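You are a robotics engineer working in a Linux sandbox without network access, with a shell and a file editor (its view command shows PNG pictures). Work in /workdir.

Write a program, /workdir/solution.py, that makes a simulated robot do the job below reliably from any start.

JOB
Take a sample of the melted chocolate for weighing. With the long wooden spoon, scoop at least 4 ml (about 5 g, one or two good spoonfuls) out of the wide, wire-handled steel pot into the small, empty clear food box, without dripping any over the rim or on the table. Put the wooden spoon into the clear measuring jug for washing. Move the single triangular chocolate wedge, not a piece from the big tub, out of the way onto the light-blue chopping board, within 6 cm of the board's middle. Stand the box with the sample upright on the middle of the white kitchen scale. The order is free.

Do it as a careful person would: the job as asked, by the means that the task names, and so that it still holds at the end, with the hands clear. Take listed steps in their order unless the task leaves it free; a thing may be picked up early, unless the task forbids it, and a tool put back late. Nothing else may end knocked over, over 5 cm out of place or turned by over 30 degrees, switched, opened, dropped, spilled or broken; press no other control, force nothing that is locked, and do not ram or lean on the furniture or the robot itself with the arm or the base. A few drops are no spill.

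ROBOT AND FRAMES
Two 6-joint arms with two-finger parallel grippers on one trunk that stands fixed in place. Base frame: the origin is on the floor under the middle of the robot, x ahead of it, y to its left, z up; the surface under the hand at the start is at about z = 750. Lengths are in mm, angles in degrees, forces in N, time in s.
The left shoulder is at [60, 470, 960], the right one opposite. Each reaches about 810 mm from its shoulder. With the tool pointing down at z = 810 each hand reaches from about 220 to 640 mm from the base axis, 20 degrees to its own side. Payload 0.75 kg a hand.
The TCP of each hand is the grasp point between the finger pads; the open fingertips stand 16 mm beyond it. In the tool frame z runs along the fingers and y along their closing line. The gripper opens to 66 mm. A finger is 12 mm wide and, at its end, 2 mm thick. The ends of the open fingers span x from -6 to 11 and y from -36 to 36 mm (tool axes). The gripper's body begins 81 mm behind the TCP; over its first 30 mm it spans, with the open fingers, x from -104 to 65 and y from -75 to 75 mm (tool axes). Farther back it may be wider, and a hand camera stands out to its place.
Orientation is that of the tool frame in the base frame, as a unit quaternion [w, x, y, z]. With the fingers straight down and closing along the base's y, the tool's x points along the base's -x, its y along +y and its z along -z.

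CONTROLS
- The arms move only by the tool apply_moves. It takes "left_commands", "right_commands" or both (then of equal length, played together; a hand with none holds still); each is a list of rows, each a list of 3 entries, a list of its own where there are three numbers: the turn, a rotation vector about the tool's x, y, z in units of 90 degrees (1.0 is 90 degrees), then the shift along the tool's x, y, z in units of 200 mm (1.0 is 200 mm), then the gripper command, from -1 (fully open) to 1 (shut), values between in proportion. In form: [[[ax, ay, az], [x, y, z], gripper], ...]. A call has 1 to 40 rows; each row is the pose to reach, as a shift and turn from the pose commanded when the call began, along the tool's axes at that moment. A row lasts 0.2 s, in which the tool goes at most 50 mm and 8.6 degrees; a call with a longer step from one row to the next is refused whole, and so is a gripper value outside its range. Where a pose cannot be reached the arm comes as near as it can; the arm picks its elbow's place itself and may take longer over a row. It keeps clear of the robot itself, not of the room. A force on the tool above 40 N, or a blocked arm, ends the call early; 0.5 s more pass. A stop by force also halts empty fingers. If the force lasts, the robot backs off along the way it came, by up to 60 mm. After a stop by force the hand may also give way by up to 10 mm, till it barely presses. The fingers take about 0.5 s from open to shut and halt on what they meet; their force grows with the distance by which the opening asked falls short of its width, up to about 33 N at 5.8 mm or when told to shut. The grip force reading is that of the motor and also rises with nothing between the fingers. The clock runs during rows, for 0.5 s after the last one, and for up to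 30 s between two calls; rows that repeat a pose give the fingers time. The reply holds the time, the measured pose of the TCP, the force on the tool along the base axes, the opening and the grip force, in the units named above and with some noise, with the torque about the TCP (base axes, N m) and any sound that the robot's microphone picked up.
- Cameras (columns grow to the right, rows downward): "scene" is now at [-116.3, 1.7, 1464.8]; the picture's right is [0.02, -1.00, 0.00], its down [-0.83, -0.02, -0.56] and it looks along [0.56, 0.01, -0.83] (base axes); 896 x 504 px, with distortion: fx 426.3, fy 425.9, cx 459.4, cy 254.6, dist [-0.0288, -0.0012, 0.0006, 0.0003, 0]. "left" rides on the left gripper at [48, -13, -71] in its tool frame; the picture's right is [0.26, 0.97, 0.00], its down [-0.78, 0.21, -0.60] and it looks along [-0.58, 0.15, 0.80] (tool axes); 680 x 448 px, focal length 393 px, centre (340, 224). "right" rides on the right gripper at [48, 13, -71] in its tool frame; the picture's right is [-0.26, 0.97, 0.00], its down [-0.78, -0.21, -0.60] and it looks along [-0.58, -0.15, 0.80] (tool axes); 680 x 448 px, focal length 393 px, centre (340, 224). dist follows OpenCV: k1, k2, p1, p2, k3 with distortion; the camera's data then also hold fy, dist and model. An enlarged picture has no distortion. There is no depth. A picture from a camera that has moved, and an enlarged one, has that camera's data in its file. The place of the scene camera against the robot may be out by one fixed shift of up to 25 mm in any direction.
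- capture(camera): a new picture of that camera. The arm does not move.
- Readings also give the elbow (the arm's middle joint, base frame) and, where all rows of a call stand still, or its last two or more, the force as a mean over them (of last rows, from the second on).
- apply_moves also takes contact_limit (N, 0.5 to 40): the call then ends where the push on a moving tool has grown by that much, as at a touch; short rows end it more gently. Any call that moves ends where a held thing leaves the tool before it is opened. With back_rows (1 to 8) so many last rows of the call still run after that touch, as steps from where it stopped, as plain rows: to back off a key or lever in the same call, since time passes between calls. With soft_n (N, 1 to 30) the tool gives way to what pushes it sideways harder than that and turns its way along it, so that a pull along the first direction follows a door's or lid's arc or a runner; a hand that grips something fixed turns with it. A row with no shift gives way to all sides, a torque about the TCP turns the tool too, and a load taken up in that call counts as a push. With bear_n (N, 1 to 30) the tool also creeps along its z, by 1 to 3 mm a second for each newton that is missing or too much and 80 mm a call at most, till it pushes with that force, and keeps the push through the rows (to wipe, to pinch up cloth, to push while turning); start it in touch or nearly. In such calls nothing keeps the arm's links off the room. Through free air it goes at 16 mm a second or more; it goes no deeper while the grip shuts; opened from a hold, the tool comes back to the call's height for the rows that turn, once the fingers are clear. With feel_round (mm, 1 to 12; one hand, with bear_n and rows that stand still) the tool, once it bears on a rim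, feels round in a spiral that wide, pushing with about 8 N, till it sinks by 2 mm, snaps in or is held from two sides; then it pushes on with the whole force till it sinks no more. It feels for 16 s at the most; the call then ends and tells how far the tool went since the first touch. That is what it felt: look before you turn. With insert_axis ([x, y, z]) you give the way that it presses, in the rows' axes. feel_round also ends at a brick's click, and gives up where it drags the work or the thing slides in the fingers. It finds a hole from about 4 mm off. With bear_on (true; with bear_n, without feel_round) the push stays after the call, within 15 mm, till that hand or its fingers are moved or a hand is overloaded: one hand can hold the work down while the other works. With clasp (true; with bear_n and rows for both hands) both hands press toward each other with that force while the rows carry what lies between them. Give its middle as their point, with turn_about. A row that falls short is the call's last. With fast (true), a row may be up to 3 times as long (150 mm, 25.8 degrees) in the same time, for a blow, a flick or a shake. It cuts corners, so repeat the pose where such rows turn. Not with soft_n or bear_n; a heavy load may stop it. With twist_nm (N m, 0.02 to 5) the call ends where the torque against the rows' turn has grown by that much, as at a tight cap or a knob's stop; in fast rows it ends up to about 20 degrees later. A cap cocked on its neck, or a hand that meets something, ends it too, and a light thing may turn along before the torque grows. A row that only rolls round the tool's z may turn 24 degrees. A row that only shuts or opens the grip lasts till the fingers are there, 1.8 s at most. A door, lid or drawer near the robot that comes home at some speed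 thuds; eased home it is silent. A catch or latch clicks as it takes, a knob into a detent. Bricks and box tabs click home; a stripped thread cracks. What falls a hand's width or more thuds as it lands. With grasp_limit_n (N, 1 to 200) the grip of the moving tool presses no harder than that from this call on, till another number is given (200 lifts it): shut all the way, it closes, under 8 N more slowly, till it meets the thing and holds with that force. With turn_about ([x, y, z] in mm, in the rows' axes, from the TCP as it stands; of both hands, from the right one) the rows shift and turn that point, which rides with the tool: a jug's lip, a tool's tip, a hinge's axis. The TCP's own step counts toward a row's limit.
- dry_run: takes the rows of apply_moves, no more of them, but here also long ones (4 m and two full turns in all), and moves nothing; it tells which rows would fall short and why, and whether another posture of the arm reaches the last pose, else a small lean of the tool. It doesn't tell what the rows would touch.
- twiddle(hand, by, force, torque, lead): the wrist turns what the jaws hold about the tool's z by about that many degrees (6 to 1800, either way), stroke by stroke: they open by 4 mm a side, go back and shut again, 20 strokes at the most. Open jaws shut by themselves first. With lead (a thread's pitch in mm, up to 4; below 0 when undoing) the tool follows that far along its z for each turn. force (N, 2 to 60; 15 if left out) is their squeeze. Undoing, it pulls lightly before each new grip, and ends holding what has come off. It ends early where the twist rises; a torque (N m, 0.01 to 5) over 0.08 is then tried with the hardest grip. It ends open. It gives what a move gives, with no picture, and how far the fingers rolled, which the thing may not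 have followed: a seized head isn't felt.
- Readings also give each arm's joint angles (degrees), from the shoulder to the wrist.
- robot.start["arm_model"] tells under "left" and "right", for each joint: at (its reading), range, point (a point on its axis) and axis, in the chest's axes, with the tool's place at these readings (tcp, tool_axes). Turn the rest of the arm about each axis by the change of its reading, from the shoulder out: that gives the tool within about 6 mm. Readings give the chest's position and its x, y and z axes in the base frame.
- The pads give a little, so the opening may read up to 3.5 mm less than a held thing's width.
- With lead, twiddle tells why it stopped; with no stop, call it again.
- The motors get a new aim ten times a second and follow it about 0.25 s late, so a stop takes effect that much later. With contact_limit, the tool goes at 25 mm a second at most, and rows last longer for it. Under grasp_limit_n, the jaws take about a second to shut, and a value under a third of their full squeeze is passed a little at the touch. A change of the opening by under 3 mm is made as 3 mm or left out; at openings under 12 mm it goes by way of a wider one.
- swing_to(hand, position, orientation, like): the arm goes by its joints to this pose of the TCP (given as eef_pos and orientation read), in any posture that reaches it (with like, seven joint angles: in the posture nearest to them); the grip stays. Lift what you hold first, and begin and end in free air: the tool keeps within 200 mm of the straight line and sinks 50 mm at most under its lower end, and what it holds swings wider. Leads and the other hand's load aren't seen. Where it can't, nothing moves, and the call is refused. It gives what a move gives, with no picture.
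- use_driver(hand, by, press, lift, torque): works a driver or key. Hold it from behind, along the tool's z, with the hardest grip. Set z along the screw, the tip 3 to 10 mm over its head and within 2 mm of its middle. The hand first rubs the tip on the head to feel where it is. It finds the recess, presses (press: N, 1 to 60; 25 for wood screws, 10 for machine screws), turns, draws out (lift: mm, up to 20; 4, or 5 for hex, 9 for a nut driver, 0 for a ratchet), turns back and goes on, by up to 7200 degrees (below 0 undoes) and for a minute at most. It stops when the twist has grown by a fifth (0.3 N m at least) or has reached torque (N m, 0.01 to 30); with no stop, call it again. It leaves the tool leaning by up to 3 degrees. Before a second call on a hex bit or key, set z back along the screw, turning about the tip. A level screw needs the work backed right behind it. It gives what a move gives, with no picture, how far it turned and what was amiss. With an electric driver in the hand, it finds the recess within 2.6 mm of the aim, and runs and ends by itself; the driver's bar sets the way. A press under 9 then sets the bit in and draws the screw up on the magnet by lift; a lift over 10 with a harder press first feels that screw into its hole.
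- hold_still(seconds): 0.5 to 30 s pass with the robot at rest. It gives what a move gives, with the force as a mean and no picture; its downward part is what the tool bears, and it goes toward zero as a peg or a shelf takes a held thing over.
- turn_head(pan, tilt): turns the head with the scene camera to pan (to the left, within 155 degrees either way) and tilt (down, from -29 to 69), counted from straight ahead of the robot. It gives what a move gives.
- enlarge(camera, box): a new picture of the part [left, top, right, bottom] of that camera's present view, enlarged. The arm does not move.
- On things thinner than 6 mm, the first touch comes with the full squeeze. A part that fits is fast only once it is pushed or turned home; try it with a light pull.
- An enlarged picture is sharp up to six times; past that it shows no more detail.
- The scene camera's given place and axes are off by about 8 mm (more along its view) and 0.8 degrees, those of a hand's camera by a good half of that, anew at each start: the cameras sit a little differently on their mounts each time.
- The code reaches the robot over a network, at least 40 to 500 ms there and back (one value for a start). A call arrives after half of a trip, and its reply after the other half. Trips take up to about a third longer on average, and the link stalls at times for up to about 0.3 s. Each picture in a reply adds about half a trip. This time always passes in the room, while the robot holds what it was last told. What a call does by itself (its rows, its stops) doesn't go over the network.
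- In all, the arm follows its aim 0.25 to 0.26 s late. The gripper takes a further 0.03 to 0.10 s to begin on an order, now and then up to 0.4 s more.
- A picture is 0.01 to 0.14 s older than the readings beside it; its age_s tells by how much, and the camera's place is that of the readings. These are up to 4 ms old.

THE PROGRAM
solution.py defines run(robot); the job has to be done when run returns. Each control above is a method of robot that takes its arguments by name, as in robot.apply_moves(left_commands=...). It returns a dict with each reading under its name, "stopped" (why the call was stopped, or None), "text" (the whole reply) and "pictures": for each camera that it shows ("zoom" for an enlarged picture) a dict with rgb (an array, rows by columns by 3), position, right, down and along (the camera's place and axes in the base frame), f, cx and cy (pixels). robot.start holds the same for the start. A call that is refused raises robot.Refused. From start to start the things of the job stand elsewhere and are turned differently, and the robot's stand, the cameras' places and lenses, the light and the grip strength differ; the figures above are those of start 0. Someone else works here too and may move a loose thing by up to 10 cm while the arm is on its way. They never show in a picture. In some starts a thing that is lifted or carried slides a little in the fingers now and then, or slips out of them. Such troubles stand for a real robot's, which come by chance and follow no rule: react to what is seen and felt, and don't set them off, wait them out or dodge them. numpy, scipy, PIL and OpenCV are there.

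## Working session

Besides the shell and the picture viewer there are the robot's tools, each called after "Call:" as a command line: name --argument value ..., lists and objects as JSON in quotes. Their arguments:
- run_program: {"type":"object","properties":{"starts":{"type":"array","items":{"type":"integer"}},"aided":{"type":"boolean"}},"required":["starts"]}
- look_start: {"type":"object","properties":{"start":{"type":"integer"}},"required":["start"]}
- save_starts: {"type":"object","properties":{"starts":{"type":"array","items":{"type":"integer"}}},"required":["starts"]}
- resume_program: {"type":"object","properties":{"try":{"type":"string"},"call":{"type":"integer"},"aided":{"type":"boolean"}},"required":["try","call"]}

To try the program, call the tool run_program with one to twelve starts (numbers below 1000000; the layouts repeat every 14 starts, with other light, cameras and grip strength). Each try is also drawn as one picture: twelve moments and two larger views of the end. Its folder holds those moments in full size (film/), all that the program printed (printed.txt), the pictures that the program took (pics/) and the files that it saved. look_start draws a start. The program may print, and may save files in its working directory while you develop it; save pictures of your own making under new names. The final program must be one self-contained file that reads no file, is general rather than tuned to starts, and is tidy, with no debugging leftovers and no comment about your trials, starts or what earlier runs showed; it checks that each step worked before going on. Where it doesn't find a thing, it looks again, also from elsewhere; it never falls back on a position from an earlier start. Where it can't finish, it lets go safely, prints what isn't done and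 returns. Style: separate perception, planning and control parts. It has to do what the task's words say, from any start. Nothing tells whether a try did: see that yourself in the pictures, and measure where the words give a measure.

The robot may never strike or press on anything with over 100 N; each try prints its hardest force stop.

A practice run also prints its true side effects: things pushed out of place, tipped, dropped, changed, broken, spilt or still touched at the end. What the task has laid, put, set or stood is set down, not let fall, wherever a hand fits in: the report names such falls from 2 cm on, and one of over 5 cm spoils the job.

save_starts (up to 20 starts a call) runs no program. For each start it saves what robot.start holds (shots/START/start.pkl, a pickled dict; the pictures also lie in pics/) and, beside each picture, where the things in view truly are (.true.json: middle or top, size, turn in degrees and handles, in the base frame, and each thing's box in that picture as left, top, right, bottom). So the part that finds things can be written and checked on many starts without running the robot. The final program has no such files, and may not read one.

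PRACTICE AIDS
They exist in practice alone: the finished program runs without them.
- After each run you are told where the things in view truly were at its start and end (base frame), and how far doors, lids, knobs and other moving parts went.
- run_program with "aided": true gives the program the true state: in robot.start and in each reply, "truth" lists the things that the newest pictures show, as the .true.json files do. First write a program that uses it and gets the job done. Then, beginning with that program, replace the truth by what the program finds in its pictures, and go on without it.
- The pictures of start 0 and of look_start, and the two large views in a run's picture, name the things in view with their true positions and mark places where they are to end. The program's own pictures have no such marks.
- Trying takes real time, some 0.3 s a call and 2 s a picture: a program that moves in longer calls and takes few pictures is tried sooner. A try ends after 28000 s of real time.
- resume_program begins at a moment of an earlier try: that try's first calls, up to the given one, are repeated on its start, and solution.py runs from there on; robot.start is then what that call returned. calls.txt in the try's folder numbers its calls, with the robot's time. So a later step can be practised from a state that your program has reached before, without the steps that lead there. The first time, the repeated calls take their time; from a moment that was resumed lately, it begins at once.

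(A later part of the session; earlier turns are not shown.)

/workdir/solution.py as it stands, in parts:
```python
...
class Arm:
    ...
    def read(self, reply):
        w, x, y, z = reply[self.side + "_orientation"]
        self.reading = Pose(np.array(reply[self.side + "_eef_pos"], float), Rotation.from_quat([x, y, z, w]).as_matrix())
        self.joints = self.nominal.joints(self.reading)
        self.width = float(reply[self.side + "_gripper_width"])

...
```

```bash
cd /workdir && cat src/a_base.py src/b_see.py
```

```text
"""Takes a sample of melted chocolate for weighing.

Parts: geometry, perception, planning, control, the job. Lengths are in mm, angles in degrees.
"""
from dataclasses import dataclass, replace
from itertools import product

import cv2
import numpy as np
from scipy.spatial.transform import Rotation

# ----------------------------------------------------------------------------------------------
# Geometry
# ----------------------------------------------------------------------------------------------

TABLE = 750.0
UP = np.array([0.0, 0.0, 1.0])
FINGERS_DOWN = np.diag([-1.0, 1.0, -1.0])


class Trouble(Exception):
    """A step did not work."""


def turn(axis, angle):
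    """Rotation matrices about the axis 0, 1 or 2, for one angle or an array of them."""
    angle = np.radians(np.asarray(angle, float))
    i, j = (axis + 1) % 3, (axis + 2) % 3
    out = np.zeros(angle.shape + (3, 3))
    out[..., axis, axis] = 1
    out[..., i, i] = out[..., j, j] = np.cos(angle)
    out[..., j, i] = np.sin(angle)
    out[..., i, j] = -np.sin(angle)
    return out


def attitude(yaw, pitch=0.0, roll=0.0):
    """Axes turned by yaw about z, then nose down by pitch, then by roll about the nose."""
    return turn(2, yaw) @ turn(1, pitch) @ turn(0, roll)


def from_rotvec(vector):
    return Rotation.from_rotvec(vector, degrees=True).as_matrix()


def to_rotvec(axes):
    return Rotation.from_matrix(axes).as_rotvec(degrees=True)


def wrap(angle):
    return (angle + 180.0) % 360.0 - 180.0


def heading(vector):
    return float(np.degrees(np.arctan2(vector[1], vector[0])))


def unit(vectors):
    return vectors / (np.linalg.norm(vectors, axis=-1, keepdims=True) + 1e-9)


@dataclass(frozen=True, eq=False)
class Pose:
    """A frame: its origin and, as columns, its axes. Both may be stacks of many."""
    at: np.ndarray
    axes: np.ndarray

    def __matmul__(self, inner):
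        return Pose(self.at + (self.axes @ inner.at[..., None])[..., 0], self.axes @ inner.axes)

    def __getitem__(self, index):
        return Pose(self.at[index], self.axes[index])

    def inverse(self):
        back = np.swapaxes(self.axes, -1, -2)
        return Pose(-(back @ self.at[..., None])[..., 0], back)

    def place(self, points):
        """Points of this frame (N by 3) in the outer frame."""
        return np.asarray(points, float) @ np.swapaxes(self.axes, -1, -2) + self.at[..., None, :]

    def point(self, x, y, z):
        return self.at + self.axes @ np.array([x, y, z], float)

    def moved(self, shift):
        return Pose(self.at + shift, self.axes)

    def toward(self, other, part):
        spin = from_rotvec(part * to_rotvec(self.axes.T @ other.axes))
        return Pose(self.at + part * (other.at - self.at), self.axes @ spin)

    def gap(self, other):
        """Distance and angle to the other pose."""
        return (float(np.linalg.norm(other.at - self.at)),
                float(np.linalg.norm(to_rotvec(self.axes.T @ other.axes))))

    def miss(self, other):
        """The shift and the turn from this pose to the other, along this one's axes."""
        step = self.inverse() @ other
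        return np.r_[step.at, to_rotvec(step.axes)]

    @property
    def yaw(self):
        return heading(self.axes[:, 0])

    @property
    def pitch(self):
        return float(-np.degrees(np.arcsin(self.axes[2, 0])))

    @property
    def leans(self):
        return self.axes[2, 2] < np.cos(np.radians(5))


LEVEL = Pose(np.zeros(3), np.eye(3))


def standing(x, y, yaw, z=TABLE):
    """The pose of a thing that stands level."""
    return Pose(np.stack(np.broadcast_arrays(x, y, z), -1).astype(float), turn(2, yaw))


# ----------------------------------------------------------------------------------------------
# Perception: the things' outlines are fitted to the edges in the pictures
# ----------------------------------------------------------------------------------------------

def pieces_of(line):
    """The pieces (N, 2, 3) between the points of a line."""
    return np.stack([line[:-1], line[1:]], 1)


def strokes(corners, z, closed=True, step=4.0):
    """Short pieces along a polygon at the height z."""
    corners = np.asarray(corners, float)
    if closed:
        corners = np.vstack([corners, corners[:1]])
    run = np.r_[0, np.cumsum(np.linalg.norm(np.diff(corners, axis=0), axis=1))]
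    marks = np.linspace(0, run[-1], max(2, int(run[-1] / step) + 1))
    return pieces_of(np.stack([np.interp(marks, run, corners[:, 0]), np.interp(marks, run, corners[:, 1]),
                               np.full(len(marks), float(z))], 1))


def arc(radius, first=0.0, last=360.0, centre=(0.0, 0.0)):
    angles = np.radians(np.linspace(first, last, 2 + int(abs(last - first) / 6)))
    return np.stack([np.cos(angles), np.sin(angles)], 1) * radius + centre


def rounded(length, width, radius, centre=(0.0, 0.0)):
    inner = np.array([length, width]) / 2 - radius
    signs = ((1, 1), (-1, 1), (-1, -1), (1, -1))
    return np.vstack([arc(radius, 90 * k, 90 * k + 90, inner * sign + centre) for k, sign in enumerate(signs)])


def mirrored(corners, z, step=4.0):
    """An open line and its mirror image across the x axis."""
    corners = np.asarray(corners, float)
    return np.vstack([strokes(corners, z, False, step), strokes(corners * [1, -1], z, False, step)])


@dataclass(frozen=True, eq=False)
class Shape:
    """A thing in its own frame, whose origin lies on what the thing stands on.

    edges are what a camera sees of it. solids are the upright rounded blocks that enclose it:
    middle x, length, width, corner radius, height. period is the turn after which it looks the same.
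    """
    name: str
    period: float
    least_score: float
    solids: tuple
    edges: np.ndarray

    @property
    def radius(self):
        return float(np.linalg.norm(self.edges[..., :2], axis=-1).max())


STRAY, BOUNCE = 115.0, 80.0  # how far a thing is first looked for around its last place, and around where it fell
SCALE_TOP, BOARD_TOP, WEDGE_TOP, BOX_RIM, POT_RIM, JUG_RIM = 18.0, 8.0, 23.0, 60.0, 57.0, 144.0
WEDGE_CORNERS = np.array([[33.0, 12.7], [-27.0, 16.7], [-6.0, -29.4]])
SPOON_TIP, SPOON_AXIS, SPOON_LIP, SPOON_BELLY = 149.5, 6.0, 10.5, 9.5
SPOON_BOWL, SPOON_BOWL_HALF = 107.0, np.array([42.4, 24.0])
BOWL_SPOTS = np.array([(SPOON_BOWL + 3 + x, y, 8.0) for x in range(-45, 46) for y in range(-24, 25)
                       if np.hypot(*(x, y) / SPOON_BOWL_HALF) < 0.9])
NECK_SPOTS = np.array([(x, y, 9.0) for x in range(58, 76) for y in range(-4, 5)])

SCALE = Shape("kitchen scale", 360, 0.8, ((0, 220, 170, 19, 21),), np.vstack([
    strokes(rounded(221, 170, 19), SCALE_TOP - 1),
    strokes(rounded(25, 61, 1, (-85.5, 0.5)), SCALE_TOP),
    strokes(arc(9.5, centre=(-86, -54.5)), SCALE_TOP + 2)]))
BOARD = Shape("chopping board", 360, 0.75, ((0, 146, 260, 14, 8),), np.vstack([
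    strokes(rounded(146, 236, 14, (1, 12)), BOARD_TOP),
    strokes(rounded(126, 191, 12, (2, -1)), BOARD_TOP),
    strokes(rounded(60, 14, 6.9, (2, 110.5)), BOARD_TOP)]))
BOX = Shape("food box", 180, 0.62, ((0, 162, 90, 25, 61),), np.vstack([
    strokes(rounded(162, 90, 25), BOX_RIM),
    strokes(rounded(153, 81, 21), BOX_RIM),
    strokes(rounded(143, 72, 20), 1)]))
POT = Shape("melting pot", 360, 0.55,
            ((0, 140, 140, 70, 58), (118, 110, 38, 12, 69), (-80, 34, 34, 3, 60)), np.vstack([
    mirrored(np.vstack([arc(65.5, 0, 72), [[0, 71]], arc(65.5, 108, 180)]), POT_RIM),
    strokes(arc(53.5), POT_RIM - 3),
    mirrored([[68, 18.5], [130, 14], [160, 13.5], [168, 7], [169, 0]], 63),
    mirrored([[68, 15], [130, 10.5], [158, 10]], 63),
    mirrored([[-68, 16], [-92, 16]], POT_RIM)]))
JUG = Shape("measuring jug", 360, 0.55,
            ((0, 122, 122, 61, 145), (70, 64, 28, 8, 145), (-55, 34, 30, 14, 145)), np.vstack([
    mirrored(np.vstack([arc(59.5, 0, 140), [[-69, 7], [-71, 0]]]), JUG_RIM),
    mirrored([[55, 11], [82, 11]], JUG_RIM - 5),
    strokes(arc(49.5), 2)]))
SPOON = Shape("wooden spoon", 360, 0.9, ((0, 299, 14, 7, 13), (107, 85, 48, 24, 16)), np.vstack([
    strokes(arc(SPOON_BOWL_HALF, -160, 160, (SPOON_BOWL, 0)), SPOON_LIP, False),
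    mirrored([[60, 5.4], [-146, 6.3], [-SPOON_TIP, 0]], SPOON_AXIS)]))
WEDGE = Shape("chocolate wedge", 360, 0.85, ((0, 66, 66, 33, 23),), strokes(WEDGE_CORNERS, WEDGE_TOP, step=2))
TINTS = {WEDGE: (WEDGE.edges[:, 0] * [0.6, 0.6, 1], 0.12, 0.76),
         SPOON: (np.array([(x, 0, 10) for x in range(-140, 140, 10)]), 0.3, 1.02)}
# What a thing may lie on: its height, and how far in from its outline it reaches.
FLAT_TOPS = ((BOARD, BOARD_TOP, np.inf), (SCALE, SCALE_TOP, np.inf))
RIMS = ((POT, POT_RIM, 17.0), (BOX, BOX_RIM, 6.0))
WEDGE_PRISM = np.vstack([strokes(WEDGE_CORNERS, 0), strokes(WEDGE_CORNERS, WEDGE_TOP)]
                        + [pieces_of(np.linspace((*corner, 0), (*corner, WEDGE_TOP), 7)) for corner in WEDGE_CORNERS])
WEDGE_FRAME = WEDGE_PRISM * (1 + (1 - WEDGE_PRISM[..., 2:] / WEDGE_TOP) * [0.1, 0.1, 0])  # it is wider at its foot
UNDERSIDES = {WEDGE: WEDGE_FRAME[:, 0], BOX: strokes(rounded(143, 72, 20), 0)[:, 0], SPOON: SPOON.edges[:, 0] * [1, 1, 0]}
WEDGE_SIDES = np.roll(WEDGE_CORNERS, -1, axis=0) - WEDGE_CORNERS
# The tilts in which a fallen thing may come to rest, as turns about its x and y.
LEANINGS = {BOX: ((0, 0), (16, 0), (-16, 0), (0, 8), (0, -8)), SPOON: ((0, 0), (0, -24), (0, -16), (0, 14), (0, 26)),
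            WEDGE: np.vstack([angle * unit(WEDGE_SIDES) for angle in (-22, 22, 45, 90)])}
FINGER_OUTLINE = np.array([[14.8, 16.1, -16], [8.1, 2.8, 16], [8.1, 0, 16], [-1.4, 0, 16], [-19.2, 4.8, -34]])


def finger_outlines(width):
    """The fingers' outlines as the hand's camera sees them, in the tool's frame."""
    return [(FINGER_OUTLINE + [0, width / 2, 0]) * [1, side, 1] for side in (-1, 1)]


def edge_field(rgb, noise=2.5):
    """Each pixel's edge as (cos, sin) of twice its direction, scaled by its local contrast."""
    smooth = cv2.GaussianBlur(rgb, (0, 0), 1.0)
    gx = cv2.Sobel(smooth, cv2.CV_32F, 1, 0, scale=1 / 8)
    gy = cv2.Sobel(smooth, cv2.CV_32F, 0, 1, scale=1 / 8)
    xx, yy, xy = (gx * gx).sum(2), (gy * gy).sum(2), (gx * gy).sum(2)
    around = cv2.GaussianBlur(xx + yy, (0, 0), 2.5)
    return np.dstack([yy - xx, -2 * xy]) / (0.5 * (xx + yy + around) + noise ** 2)[..., None]


def doubled(vectors):
    x, y = vectors[..., 0], vectors[..., 1]
    return np.stack([x * x - y * y, 2 * x * y], -1) / (x * x + y * y + 1e-9)[..., None]


def sample(image, pixels):
    flat = pixels.reshape(-1, pixels.shape[-2], 2).astype(np.float32)
    return cv2.remap(image, flat, None, cv2.INTER_LINEAR).reshape(pixels.shape[:-1] + image.shape[2:])


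class View:
    """A picture and its camera, whose frame has x to the picture's right and z along the view.

    fix is the motion from where the camera is said to be to where it is.
    """

    def __init__(self, picture, fix=LEVEL):
        self.rgb = np.ascontiguousarray(np.asarray(picture["rgb"], np.float32)[..., :3])
        self.camera = fix @ Pose(np.array(picture["position"], float),
                                 np.array([picture["right"], picture["down"], picture["along"]], float).T)
        self.focal = np.array([picture["f"], picture.get("fy", picture["f"])], float)
        self.centre = np.array([picture["cx"], picture["cy"]], float)
        self.radial = np.array(picture.get("dist", (0.0, 0.0))[:2], float)
        self.clear = np.ones(self.rgb.shape[:2], np.float32)
        self.fields = {}

    def project(self, points):
        local = (points - self.camera.at) @ self.camera.axes
        flat = local[..., :2] / np.maximum(local[..., 2:], 1.0)
        if self.radial.any():
            square = np.minimum((flat ** 2).sum(-1, keepdims=True), 3.0)
            flat = flat * (1 + self.radial[0] * square + self.radial[1] * square ** 2)
        return self.centre + self.focal * flat

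    def pixel_size(self, point):
        return float(np.linalg.norm(point - self.camera.at) / self.focal[0])

    def hide(self, balls, margin):
        """Marks what lies behind the balls (x, y, z, radius) as not to be seen."""
        for ball in balls:
            if (ball[:3] - self.camera.at) @ self.camera.axes[:, 2] > ball[3] + margin:
                u, v = np.clip(self.project(ball[:3]), -9999, 9999).astype(int)
                cv2.circle(self.clear, (int(u), int(v)), int((ball[3] + margin) / self.pixel_size(ball[:3])), 0, -1)
        self.fields = {}

    def hide_fingers(self, width):
        """The same for the fingers, in a view that is given in the tool's frame."""
        for outline in finger_outlines(width):
            pixels = self.project(outline)
            pixels[[0, -1]] += 8 * (pixels[[0, -1]] - pixels[[1, -2]])
            cv2.fillPoly(self.clear, [pixels.astype(np.int32)], 0)
            cv2.polylines(self.clear, [pixels.astype(np.int32)], False, 0, int(3 / self.pixel_size(outline[2])))
        self.fields = {}

    def shows(self, pieces):
        return sample(self.clear, self.project(pieces.mean(-2))) > 0.5

    def field(self, blur):
        """The edge field, blurred by about that many pixels."""
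        level = 0 if blur < 0.7 else 1 + int(np.round(2 * np.log2(max(blur, 1.0))))
        if level not in self.fields:
            if level == 0:
                self.fields[0] = edge_field(self.rgb) * self.clear[..., None]
            else:
                sigma = 2 ** ((level - 1) / 2)
                self.fields[level] = cv2.GaussianBlur(self.field(0), (0, 0), sigma) * np.hypot(1, sigma / 1.6)
        return self.fields[level]

    def support(self, pieces, blur=0.0):
        """How well the picture's edges follow each of the pieces (..., N, 2, 3)."""
        ends = self.project(pieces.reshape(-1, 3)).reshape(pieces.shape[:-1] + (2,))
        first, last = ends[..., 0, :], ends[..., 1, :]
        return (sample(self.field(blur), (first + last) / 2) * doubled(last - first)).sum(-1)

    def from_above(self, centre, reach, z, step):
        """The plane at the height z around the centre, and where it is seen. Columns go with x, rows with y."""
        x, y = np.meshgrid(*(c + np.arange(-r, r + step / 2, step) for c, r in zip(centre, reach)))
        pixels = self.project(np.dstack([x, y, np.full(x.shape, z)])).astype(np.float32)
        plan = cv2.remap(self.rgb, pixels, None, cv2.INTER_LINEAR, borderMode=cv2.BORDER_REPLICATE)
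        return plan, sample(self.clear, pixels)


def placed(edges, pose):
    points = pose.place(edges.reshape(-1, 3))
    return points.reshape(points.shape[:-2] + edges.shape)


def all_edges(things):
    return np.vstack([placed(thing.edges, pose) for thing, pose in things.items()])


def climb(merit, first, spread, rounds=10, count=120):
    """Cross-entropy search; merit(candidates, narrowing) rates a batch of parameter vectors."""
    rng = np.random.default_rng(0)
    mean, cover = np.array(first, float), np.diag(np.square(spread, dtype=float))
    for k in range(rounds):
        draws = rng.multivariate_normal(np.zeros(len(mean)), cover, count // 2, method="cholesky")
< truncated lines 343-411 >
..._seen=0.5):
    pieces = placed(edges, pose)
    seen = float(view.shows(pieces).mean())
    return Sighting(pose, float(view.support(pieces, 0.6 / view.pixel_size(pose.at)).mean() / max(seen, least_seen)), seen)


def settle_outline(view, thing, guess, floor, slack=0.0):
    """Fits a thing near the guess (x, y, yaw). With slack, it may lie that much nearer or farther."""
    start = np.array([guess[0], guess[1], floor])
    blur = 2.0 / view.pixel_size(start)
    nearer = (view.camera.at - start) / (view.camera.at[2] - floor)

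    def poses(batch):
        return standing(batch[..., 0], batch[..., 1], batch[..., 2], floor).moved(slack * batch[..., 3:] * nearer)

    def merit(batch, narrowing):
        return view.support(placed(thing.edges, poses(batch)), blur * narrowing).mean(-1)

    best = climb(merit, (*guess, 0.0), [3, 3, np.degrees(3 / thing.radius), 1], 11 if slack else 7, 60)
    return sighting_of(view, thing.edges, poses(best))


def beside(solid, points):
    """How far the points, in a thing's frame, lie beside one of its solids."""
    middle, length, width, radius, _ = solid
    over = np.abs(points[..., :2] - [middle, 0]) - [length / 2 - radius, width / 2 - radius]
    return np.linalg.norm(np.maximum(over, 0), axis=-1) + np.minimum(over.max(-1), 0) - radius


def floors_under(points, things, bearers=FLAT_TOPS):
    """The height of what lies under each of the points: the table, or the top or rim of one of the things."""
    heights = np.full(points.shape[:-1], TABLE)
    for thing, top, width in bearers:
        if thing in things:
            inward = -beside(thing.solids[0], things[thing].inverse().place(points))
            heights[(0 < inward) & (inward < width)] = TABLE + top
    return heights


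def floor_under(point, things):
    return float(floors_under(np.array([[point[0], point[1], TABLE]]), things)[0])


def tinted(view, thing, points):
    """Which of the points look as brown as the thing should."""
    least, most = TINTS[thing][1:]
    red, _, blue = np.moveaxis(sample(view.rgb, view.project(points)) + 1, -1, 0)
    return (np.exp(least) * blue < red) & (red < np.exp(most) * blue)


def has_its_colour(view, thing, pose):
    """A second test for the things whose outline is easily mistaken."""
    return thing not in TINTS or tinted(view, thing, pose.place(TINTS[thing][0])).mean() > 0.5


def search(view, thing, centre, reach, things, slack=0.0):
    """The best sighting of a thing within the reach around the centre; a small one may stand on one of the things."""
    floors = TABLE + np.array([SCALE_TOP, BOARD_TOP, 0] if thing in (WEDGE, BOX) else [0])
    rough, fits = floors.mean(), []
    for *place, yaw in candidates(view, thing, centre[:2], reach, rough):
        for floor in floors:
            spot = place + (view.camera.at[:2] - place) * (floor - rough) / (view.camera.at[2] - rough)
            if floor_under(spot, things) >= floor:
                break
        fit = settle_outline(view, thing, (*spot, yaw), floor, slack)
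        if has_its_colour(view, thing, fit.pose):
            fits.append(fit)
    return best_sighting(fits)


def resting(thing, poses, things):
    """The poses raised or lowered till the thing bears on what is under it, and whether each bridges two heights."""
    points = poses.place(UNDERSIDES[thing])
    floors = floors_under(points, things, RIMS if thing is SPOON else FLAT_TOPS)
    return poses.moved(UP * (floors - points[..., 2]).max(-1, keepdims=True)), np.ptp(floors, axis=-1) > 0


def leaning_guesses(view, thing, centre):
    """Rough poses near the centre of a thing that does not lie flat."""
    guesses = []
    for tilt in LEANINGS[thing]:
        tilt = Pose(np.zeros(3), from_rotvec([*tilt, 0]))
        floor = TABLE + BOARD_TOP * (thing is WEDGE) - tilt.place(UNDERSIDES[thing])[:, 2].min()
        tilted = replace(thing, period=360, edges=placed(WEDGE_FRAME if thing is WEDGE else thing.edges, tilt))
        guesses += [standing(*place, floor) @ tilt for place in candidates(view, tilted, centre[:2], (BOUNCE, BOUNCE), floor, 4)]
    return [guess for guess in guesses if has_its_colour(view, thing, guess)]


def search_fallen(views, thing, centre, things):
    """The best sighting near the centre of a thing that has fallen, and may lie on its side or partly on another.

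    The camera of any view but the first may be a little out of its place.
    """
    def fit(near):
        def poses(batch):
            spin = from_rotvec(batch[..., 2:5] * [thing is not SPOON, 1, 1])
            pose, bridges = resting(thing, Pose(near.at + batch[..., :2] @ np.eye(3)[:2], near.axes @ spin), things)
            return [pose, pose.moved(batch[..., 5:] @ np.eye(3)[:2])], bridges

        def merit(batch, narrowing):
            tried, _ = poses(batch)
            support = [view.support(placed(edges, pose), 3.0 * narrowing / view.pixel_size(near.at)).mean(-1)
                       for view, edges, pose in zip(views, outlines, tried)]
            return np.mean(support, 0) - 0.01 * tried[0].at[:, 2] - 0.002 * np.square(batch[:, 5:]).sum(1)

        outlines = [outline_from(thing, near, view) for view in views]
        seen, bridges = poses(climb(merit, np.zeros(7), [4, 4, 6, 6, np.degrees(4 / thing.radius), 2, 2], 12))
        score = np.mean([sighting_of(view, outline_from(thing, pose, view), pose).score for view, pose in zip(views, seen)])
        stable = bridges or not seen[0].leans or thing is WEDGE and abs(seen[0].axes[2, 2]) < 0.3
        return Sighting(seen[0], score * (stable and has_its_colour(views[0], thing, seen[0])), 1.0)

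    best = best_sighting(fit(guess) for view in views for guess in leaning_guesses(view, thing, centre))
    return best_sighting([best, fit(best.pose)])


def track(view, thing, things, within):
    """The pose of one of the things: as it was unless it is seen elsewhere, None if it is gone."""
    pose = things[thing]
    old = sighting_of(view, outline_from(thing, pose, view) if pose.leans else thing.edges, pose, 0.05)
    if old.seen > 0.6 and old.score > 1.25 * thing.least_score:
        return pose
    new = old if pose.leans else search(view, thing, pose.at, (STRAY, STRAY), things)
    if new.score >= thing.least_score and new.score > old.score + 0.15 and (old.seen > 0.2 or new.seen > 0.8):
        turned = abs(wrap((new.pose.yaw - pose.yaw) * 360 / thing.period)) * thing.period / 360
        return new.pose if new.pose.gap(pose)[0] > within or turned > 15 and within < 10 and new.seen > 0.85 else pose
    return None if old.seen > 0.3 and old.score < 0.55 * thing.least_score else pose


def swivel(pivot, batch):
    """Motions from rows of a shift and a turn about the pivot."""
    spin = from_rotvec(batch[..., 3:])
    return Pose(pivot + batch[..., :3] - spin @ pivot, spin)


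def camera_error(view, pivot, pieces, spread, blur):
    """The motion that brings a camera to where it truly is, from known edges in its picture, and a score."""
    pieces = pieces[view.shows(pieces)]
    if len(pieces) < 20:
        return LEVEL, 0.0
    pieces = pieces[::1 + len(pieces) // 260]

    def merit(batch, narrowing):
        return view.support(placed(pieces, swivel(pivot, batch).inverse()), blur * max(narrowing, 0.16)).mean(-1)

    best, score = best_fit(merit, spread)
    return swivel(pivot, best), score


def mount_error(view, width):
    """The same for a hand's camera on its mount, from the fingers in a view that is given in the tool's frame."""
    pieces = np.vstack([pieces_of(np.linspace(outline[k], outline[k + 1], count))
                        for outline in finger_outlines(width) for k, count in ((0, 14), (2, 9), (3, 16))])

    def errors(batch):
        return swivel(view.camera.at, np.concatenate([batch[..., :3] @ view.camera.axes.T, batch[..., 3:]], -1))

    def merit(batch, narrowing):
        return view.support(placed(pieces, errors(batch).inverse()), 4.0 * max(narrowing, 0.3)).mean(-1)

    best, score = best_fit(merit, (4, 4, 8, 0.25, 0.25, 0.25), 20000, 6)
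    return errors(best), score


def spoon_outline(eye):
    """The edges of the spoon in its own frame, as they show to an eye at that place of the frame."""
    half, middle = np.r_[SPOON_BOWL_HALF, SPOON_BELLY], np.array([SPOON_BOWL, 0, SPOON_LIP])
    sight = unit((eye - middle) / half)
    level = unit(np.cross(sight, UP))
    belly = pieces_of(arc(1.0, 0, 180) @ [level, np.cross(sight, level)])
    belly = belly[(belly[:, 0, 2] < -0.3) & (belly[:, 0, 0] > -0.85)]
    bowl = np.vstack([pieces_of(arc(1.0, -160, 160) @ np.eye(3)[:2]), belly])
    bowl[..., 2] += 0.09 * bowl[..., 0] - 0.18 * bowl[..., 0] ** 2
    flat = np.vstack([mirrored([[58, 5.6], [-144, 6.1]], 0, 6), strokes(arc(6.1, 110, 250, (-144.3, 0)), 0, False, 0.9)])
    across = unit(np.cross([1, 0, 0], eye - SPOON_AXIS * UP))
    return np.vstack([bowl * half + middle, flat[..., :2] @ [[1, 0, 0], across] + SPOON_AXIS * UP])


def wedge_outline(eye):
    """The same for the wedge: the edges of its faces that are turned to the eye."""
    normals = np.vstack([UP, -UP, np.cross(unit(WEDGE_SIDES) @ np.eye(3)[:2], UP)])
    heights = WEDGE_PRISM.mean(1) @ normals.T
    return WEDGE_FRAME[((heights > heights.max(0) - 0.5) & (normals @ eye > heights.max(0) + 25)).any(1)]


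def outline_from(thing, pose, view):
    """The edges of a thing that show in a view, whatever its posture."""
    eye = pose.inverse().point(*view.camera.at)
    return spoon_outline(eye) if thing is SPOON else wedge_outline(eye) if thing is WEDGE else thing.edges


def fit_spoon(views, near, pivot, spread, blur, draws):
    """The pose of the spoon that the views bear out best, moved from a near one along the pivot's axes."""
    outlines = [spoon_outline(near.inverse().point(*view.camera.at)) for view in views]
    inner = pivot.inverse() @ near

    def poses(batch):
        return pivot @ Pose(batch[..., :3], from_rotvec(batch[..., 3:])) @ inner

    def merit(batch, narrowing):
        spoons = poses(batch)
        return sum(view.support(placed(edges, spoons), max(blur * narrowing, 0.6) / view.pixel_size(pivot.at)).mean(-1)
                   for view, edges in zip(views, outlines))

    return poses(best_fit(merit, spread, draws, 1 + draws // 1000)[0])


def held_spoon(views, expected, tool, spreads):
    """The spoon as each view shows it. The spreads, tried in turn, tell how far it may have slid and turned in the fingers."""
    along = expected.axes[:, 0]
    normal = unit(np.cross(along, tool.axes[:, 1]))
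    grip = expected.point((tool.point(0, 0, 12) - expected.at) @ along, 0, SPOON_AXIS)
    pivot = Pose(grip, np.stack([along, np.cross(normal, along), normal], 1))

    def sighting(view, rough):
        pose = fit_spoon([view], rough, Pose(grip, rough.axes), (3, 3, 3, 4, 1.5, 1.5), 2.0, 2000)
        return sighting_of(view, spoon_outline(pose.inverse().point(*view.camera.at)), pose, 0.25)

    fits = []
    for spread in spreads:
        rough = fit_spoon(views, expected, pivot, spread, 4.0, int(300 * spread[4]) + 1500)
        fits.append([sighting(view, rough) for view in views])
        if np.mean([fit.score for fit in fits[-1]]) > 0.98:
            break
    return max(fits, key=lambda sightings: sum(fit.score for fit in sightings))


def spoon_gauges(view, spoon):
    """What a picture tells of the spoon's pose: functions of a pose that are zero for the true one, with their noise."""
    def gauge(spots, signs, lengthwise, noise):
        ray = unit(spoon.point(*spots[0]) - view.camera.at)
        across = unit(np.cross(ray, spoon.axes[:, 0]))
        way = np.cross(across, ray) if lengthwise else across
        return lambda pose: signs @ (pose.place(spots) - spoon.place(spots)) @ way, noise

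    bowl, butt = [(SPOON_BOWL - 12, 0, SPOON_LIP - 2)], [(-SPOON_TIP, 0, SPOON_AXIS)]
    sides = [(SPOON_BOWL, side * SPOON_BOWL_HALF[1], SPOON_LIP) for side in (-1, 1)]
    shown = view.shows(spoon.place([bowl[0], butt[0]])[:, None])
    return [gauge(bowl, [1], False, 0.8 if shown[0] else 3), gauge(bowl, [1], True, 1.2 if shown[0] else 8),
            gauge(butt, [1], False, 1.8), gauge(butt, [1], True, 2.5 if shown[1] else 30),
            gauge(sides, [1, -1], False, 0.9 + abs(spoon.pitch) / 15 if shown[0] else 30)]


def leaning_spoon_score(view, jug, bearing):
    """How clearly the spoon's handle rises from the jug's floor over its rim, near the bearing."""
    def merit(batch, narrowing):
        around = turn(2, bearing + batch[:, 0])
        tip = jug.at + (around @ (np.tanh(batch[:, 1:4]) * [20, 25, 2] + [-22, 0, 6])[..., None])[..., 0]
        axis = unit(jug.at + around[..., 0] * (52 + batch[:, 4:]) + JUG_RIM * UP - tip)
        line = tip[:, None] + np.arange(130, 2 * SPOON_TIP - 5, 6)[:, None] * axis[:, None]
        across = SPOON_AXIS * unit(np.cross(axis, view.camera.at - tip))[:, None]
        pieces = np.concatenate([np.stack([side[:, :-1], side[:, 1:]], 2) for side in (line - across, line + across)], 1)
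        return view.support(pieces, 4.0 * max(narrowing, 0.15) / view.pixel_size(jug.at)).mean(-1)

    return best_fit(merit, (60, 1, 1, 1, 4))[1]


def puddle_area(view, box):
    """The area in square mm of the largest patch on the box's floor that is darker and browner than the rest."""
    x, y = np.meshgrid(np.arange(-70, 70.5), np.arange(-36, 36.5))
    pixels = view.project(box.place(np.dstack([x, y, np.full(x.shape, 3.0)])))
    red, green, blue = np.moveaxis(sample(cv2.GaussianBlur(view.rgb, (0, 0), 1.0), pixels) + 1, -1, 0)
    brown = np.log(red / blue)
    wet = (green < 0.9 * np.percentile(green, 60)) & (brown > np.percentile(brown, 30) + 0.17)
    wet = (wet & (sample(view.clear, pixels) > 0.5)).astype(np.uint8)
    for operation, size in ((cv2.MORPH_OPEN, 5), (cv2.MORPH_CLOSE, 11)):
        wet = cv2.morphologyEx(wet, operation, cv2.getStructuringElement(cv2.MORPH_ELLIPSE, (size, size)))
    outlines, _ = cv2.findContours(wet, cv2.RETR_EXTERNAL, cv2.CHAIN_APPROX_SIMPLE)
    return max((cv2.contourArea(outline) for outline in outlines), default=0.0)


def ruddiness(view, points):
    """How much redder than blue the points look: wood most, chocolate about half as much, the hand not at all."""
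    red, _, blue = sample(view.rgb, view.project(points)).T
    return red - blue


def bare_wood(view, points):
    """How ruddy the clean wood at the points looks, or 0 if most of it is hidden."""
    values = ruddiness(view, points)
    return float(np.percentile(values, 70)) if np.median(values) > 8 else 0.0


def spoonful_area(above, side, spoon, wood):
    """The area in square mm of the chocolate in the spoon's bowl, from above unless the hand hides it there."""
    bowl = spoon.place(BOWL_SPOTS)
    values = ruddiness(above, bowl)
    if wood and (values < 8).mean() < 0.12:
        return int(((8 <= values) & (values < 0.6 * wood)).sum())
    return int((ruddiness(side, bowl) < 0.5 * bare_wood(side, spoon.place(NECK_SPOTS))).sum())
```

```bash
cd /workdir && awk 'length>120{print FILENAME":"FNR":"$0}' src/*.py; cat dev/ed.py
```

```text
src/b_see.py:101:UNDERSIDES = {WEDGE: WEDGE_FRAME[:, 0], BOX: strokes(rounded(143, 72, 20), 0)[:, 0], SPOON: SPOON.edges[:, 0] * [1, 1, 0]}
src/b_see.py:292:    return Sighting(pose, float(view.support(pieces, 0.6 / view.pixel_size(pose.at)).mean() / max(seen, least_seen)), seen)
src/b_see.py:373:        guesses += [standing(*place, floor) @ tilt for place in candidates(view, tilted, centre[:2], (BOUNCE, BOUNCE), floor, 4)]
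src/b_see.py:396:        score = np.mean([sighting_of(view, outline_from(thing, pose, view), pose).score for view, pose in zip(views, seen)])
src/b_see.py:461:    flat = np.vstack([mirrored([[58, 5.6], [-144, 6.1]], 0, 6), strokes(arc(6.1, 110, 250, (-144.3, 0)), 0, False, 0.9)])
src/b_see.py:496:    """The spoon as each view shows it. The spreads, tried in turn, tell how far it may have slid and turned in the fingers."""
src/b_see.py:516:    """What a picture tells of the spoon's pose: functions of a pose that are zero for the true one, with their noise."""
src/b_see.py:539:        pieces = np.concatenate([np.stack([side[:, :-1], side[:, 1:]], 2) for side in (line - across, line + across)], 1)
src/c_plan.py:75:        rise = np.arctan2(z, out) + np.arccos(np.clip((upper ** 2 + far ** 2 - FOREARM ** 2) / (2 * upper * far), -1, 1))
src/c_plan.py:224:            grasps.append(Grasp(tool, FULLY_OPEN, (25, 60), False, dislike + abs(abs(lean) - 28) / 4 + (lean < 0) + 3 * (height - 6)))
src/c_plan.py:248:            for back in (100, 130, 240, 260, 280) for lean in (-15, 0, 15) for side in (-10, 0, 10) for flip in (0, 180)]
src/c_plan.py:259:    tips = [(x, side * (grasp.opening / 2 + out), z) for x in (-5, 10) for side in (-1, 1) for out, z in ((3, 16), (11, 0))]
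src/c_plan.py:266:    costs = {backed(tool, distance).moved(20 * tool.axes[:, 0]): -distance / 3 for distance in range(95, farthest + 1, 10)}
src/c_plan.py:283:        return places[place] + grasps[grasp] + strain(linkage, way, things, 12.0) + grasp_strain(linkage, grasp, place, things)
src/c_plan.py:390:        return spoon_strain(linkage, in_hand, level_way(way(*option), 25.0), things, None) + rise / 4 + 12 * about_middle
src/d_control.py:12:    A Kalman filter over the joints' offsets, the shift of the arm, and the shift and turn of the held thing in the hand.
src/d_control.py:81:        self.reading = Pose(np.array(reply[self.side + "_eef_pos"], float), Rotation.from_quat([x, y, z, w]).as_matrix())
src/d_control.py:259:        """A picture of a hand's camera. Until its place on the mount is sure, the fingers in it are used to find that."""
src/e_job.py:348:        arm.observe(lambda tool, in_hand: [gauge(tool @ in_hand) for gauge, _ in gauges], [noise for _, noise in gauges])
src/e_job.py:407:                            lambda way: spoon_strain(arm.linkage, arm.in_hand, pour_way(place, *way), self.things, vessel)
src/e_job.py:440:        view = self.scene.eyes.close_up(np.vstack([corners(jug.at, (70, 70), 0), corners(jug.at, (140, 140), 270)[1::2]]))
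def sub(f,*pairs):
    f='/workdir/'+f; s=open(f).read()
    for a,b in pairs:
        assert s.count(a)==1,(f,a,s.count(a)); s=s.replace(a,b)
    open(f,'w').write(s)
def between(f,a,b,new):
    f='/workdir/'+f; s=open(f).read(); i=s.index(a); j=s.index(b,i); open(f,'w').write(s[:i]+new+s[j:])
```

```bash
cd /workdir && cat > /tmp/unused.py <<'E'
import ast,re,collections
src=open('solution.py').read(); t=ast.parse(src)
names=collections.Counter()
for n in ast.walk(t):
    if isinstance(n,ast.Name) and isinstance(n.ctx,ast.Load): names[n.id]+=1
    if isinstance(n,ast.Attribute) and isinstance(n.ctx,ast.Load): names[n.attr]+=1
for n in ast.walk(t):
    if isinstance(n,(ast.FunctionDef,ast.ClassDef)) and not names[n.name] and not n.name.startswith('__'): print('unused def',n.name)
    if isinstance(n,ast.Name) and isinstance(n.ctx,ast.Store) and not names[n.id] and n.id!='_': print('unused name',n.id,n.lineno)
    if isinstance(n,ast.Attribute) and isinstance(n.ctx,ast.Store) and not names[n.attr]: print('unused attr',n.attr,n.lineno)
    if isinstance(n,ast.FunctionDef):
        loc={m.id for m in ast.walk(n) if isinstance(m,ast.Name) and isinstance(m.ctx,ast.Load)}
        for a in n.args.args:
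            if a.arg not in loc and a.arg not in('self','_'): print('unused arg',n.name,a.arg)
        for m in ast.walk(n):
            if isinstance(m,ast.Name) and isinstance(m.ctx,ast.Store) and m.id not in loc and m.id!='_': print('unused local',n.name,m.id)
E
python3 /tmp/unused.py; grep -n "#" solution.py | grep -v "# ----"
```

```text
13:# Geometry
124:# Perception: the things' outlines are fitted to the edges in the pictures
178:STRAY, BOUNCE = 115.0, 80.0  # how far a thing is first looked for around its last place, and around where it fell
217:# What a thing may lie on: its height, and how far in from its outline it reaches.
222:WEDGE_FRAME = WEDGE_PRISM * (1 + (1 - WEDGE_PRISM[..., 2:] / WEDGE_TOP) * [0.1, 0.1, 0])  # it is wider at its foot
225:# The tilts in which a fallen thing may come to rest, as turns about its x and y.
701:# Planning: the arm's linkage, room around it, and the ways of the hand and the spoon
709:STAND_AHEAD, STAND_TOP = 128.0, 835.0  # the robot's stand reaches that far ahead of the shoulders
1006:FULL_PITCH, EMPTY_PITCH = 1.0, 8.0  # the bowl stays the lowest part, so nothing runs down the handle
1009:SCOOP_ROLL = 2.0  # makes up for the wrist's play
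1112:# Control: the arms and the cameras
1115:# How far the soft joints rest from their aim after turning up and after turning down.
1402:# The job
1411:# Chocolate is measured by the area that it covers, in square mm; it lies about 4 mm deep.
1413:LEAST_SPOONFUL = (1780, 1780, 1780, 1700, 1600, 1500, 1300, 1300, 1300)  # after the first dip, the second, and so on
```

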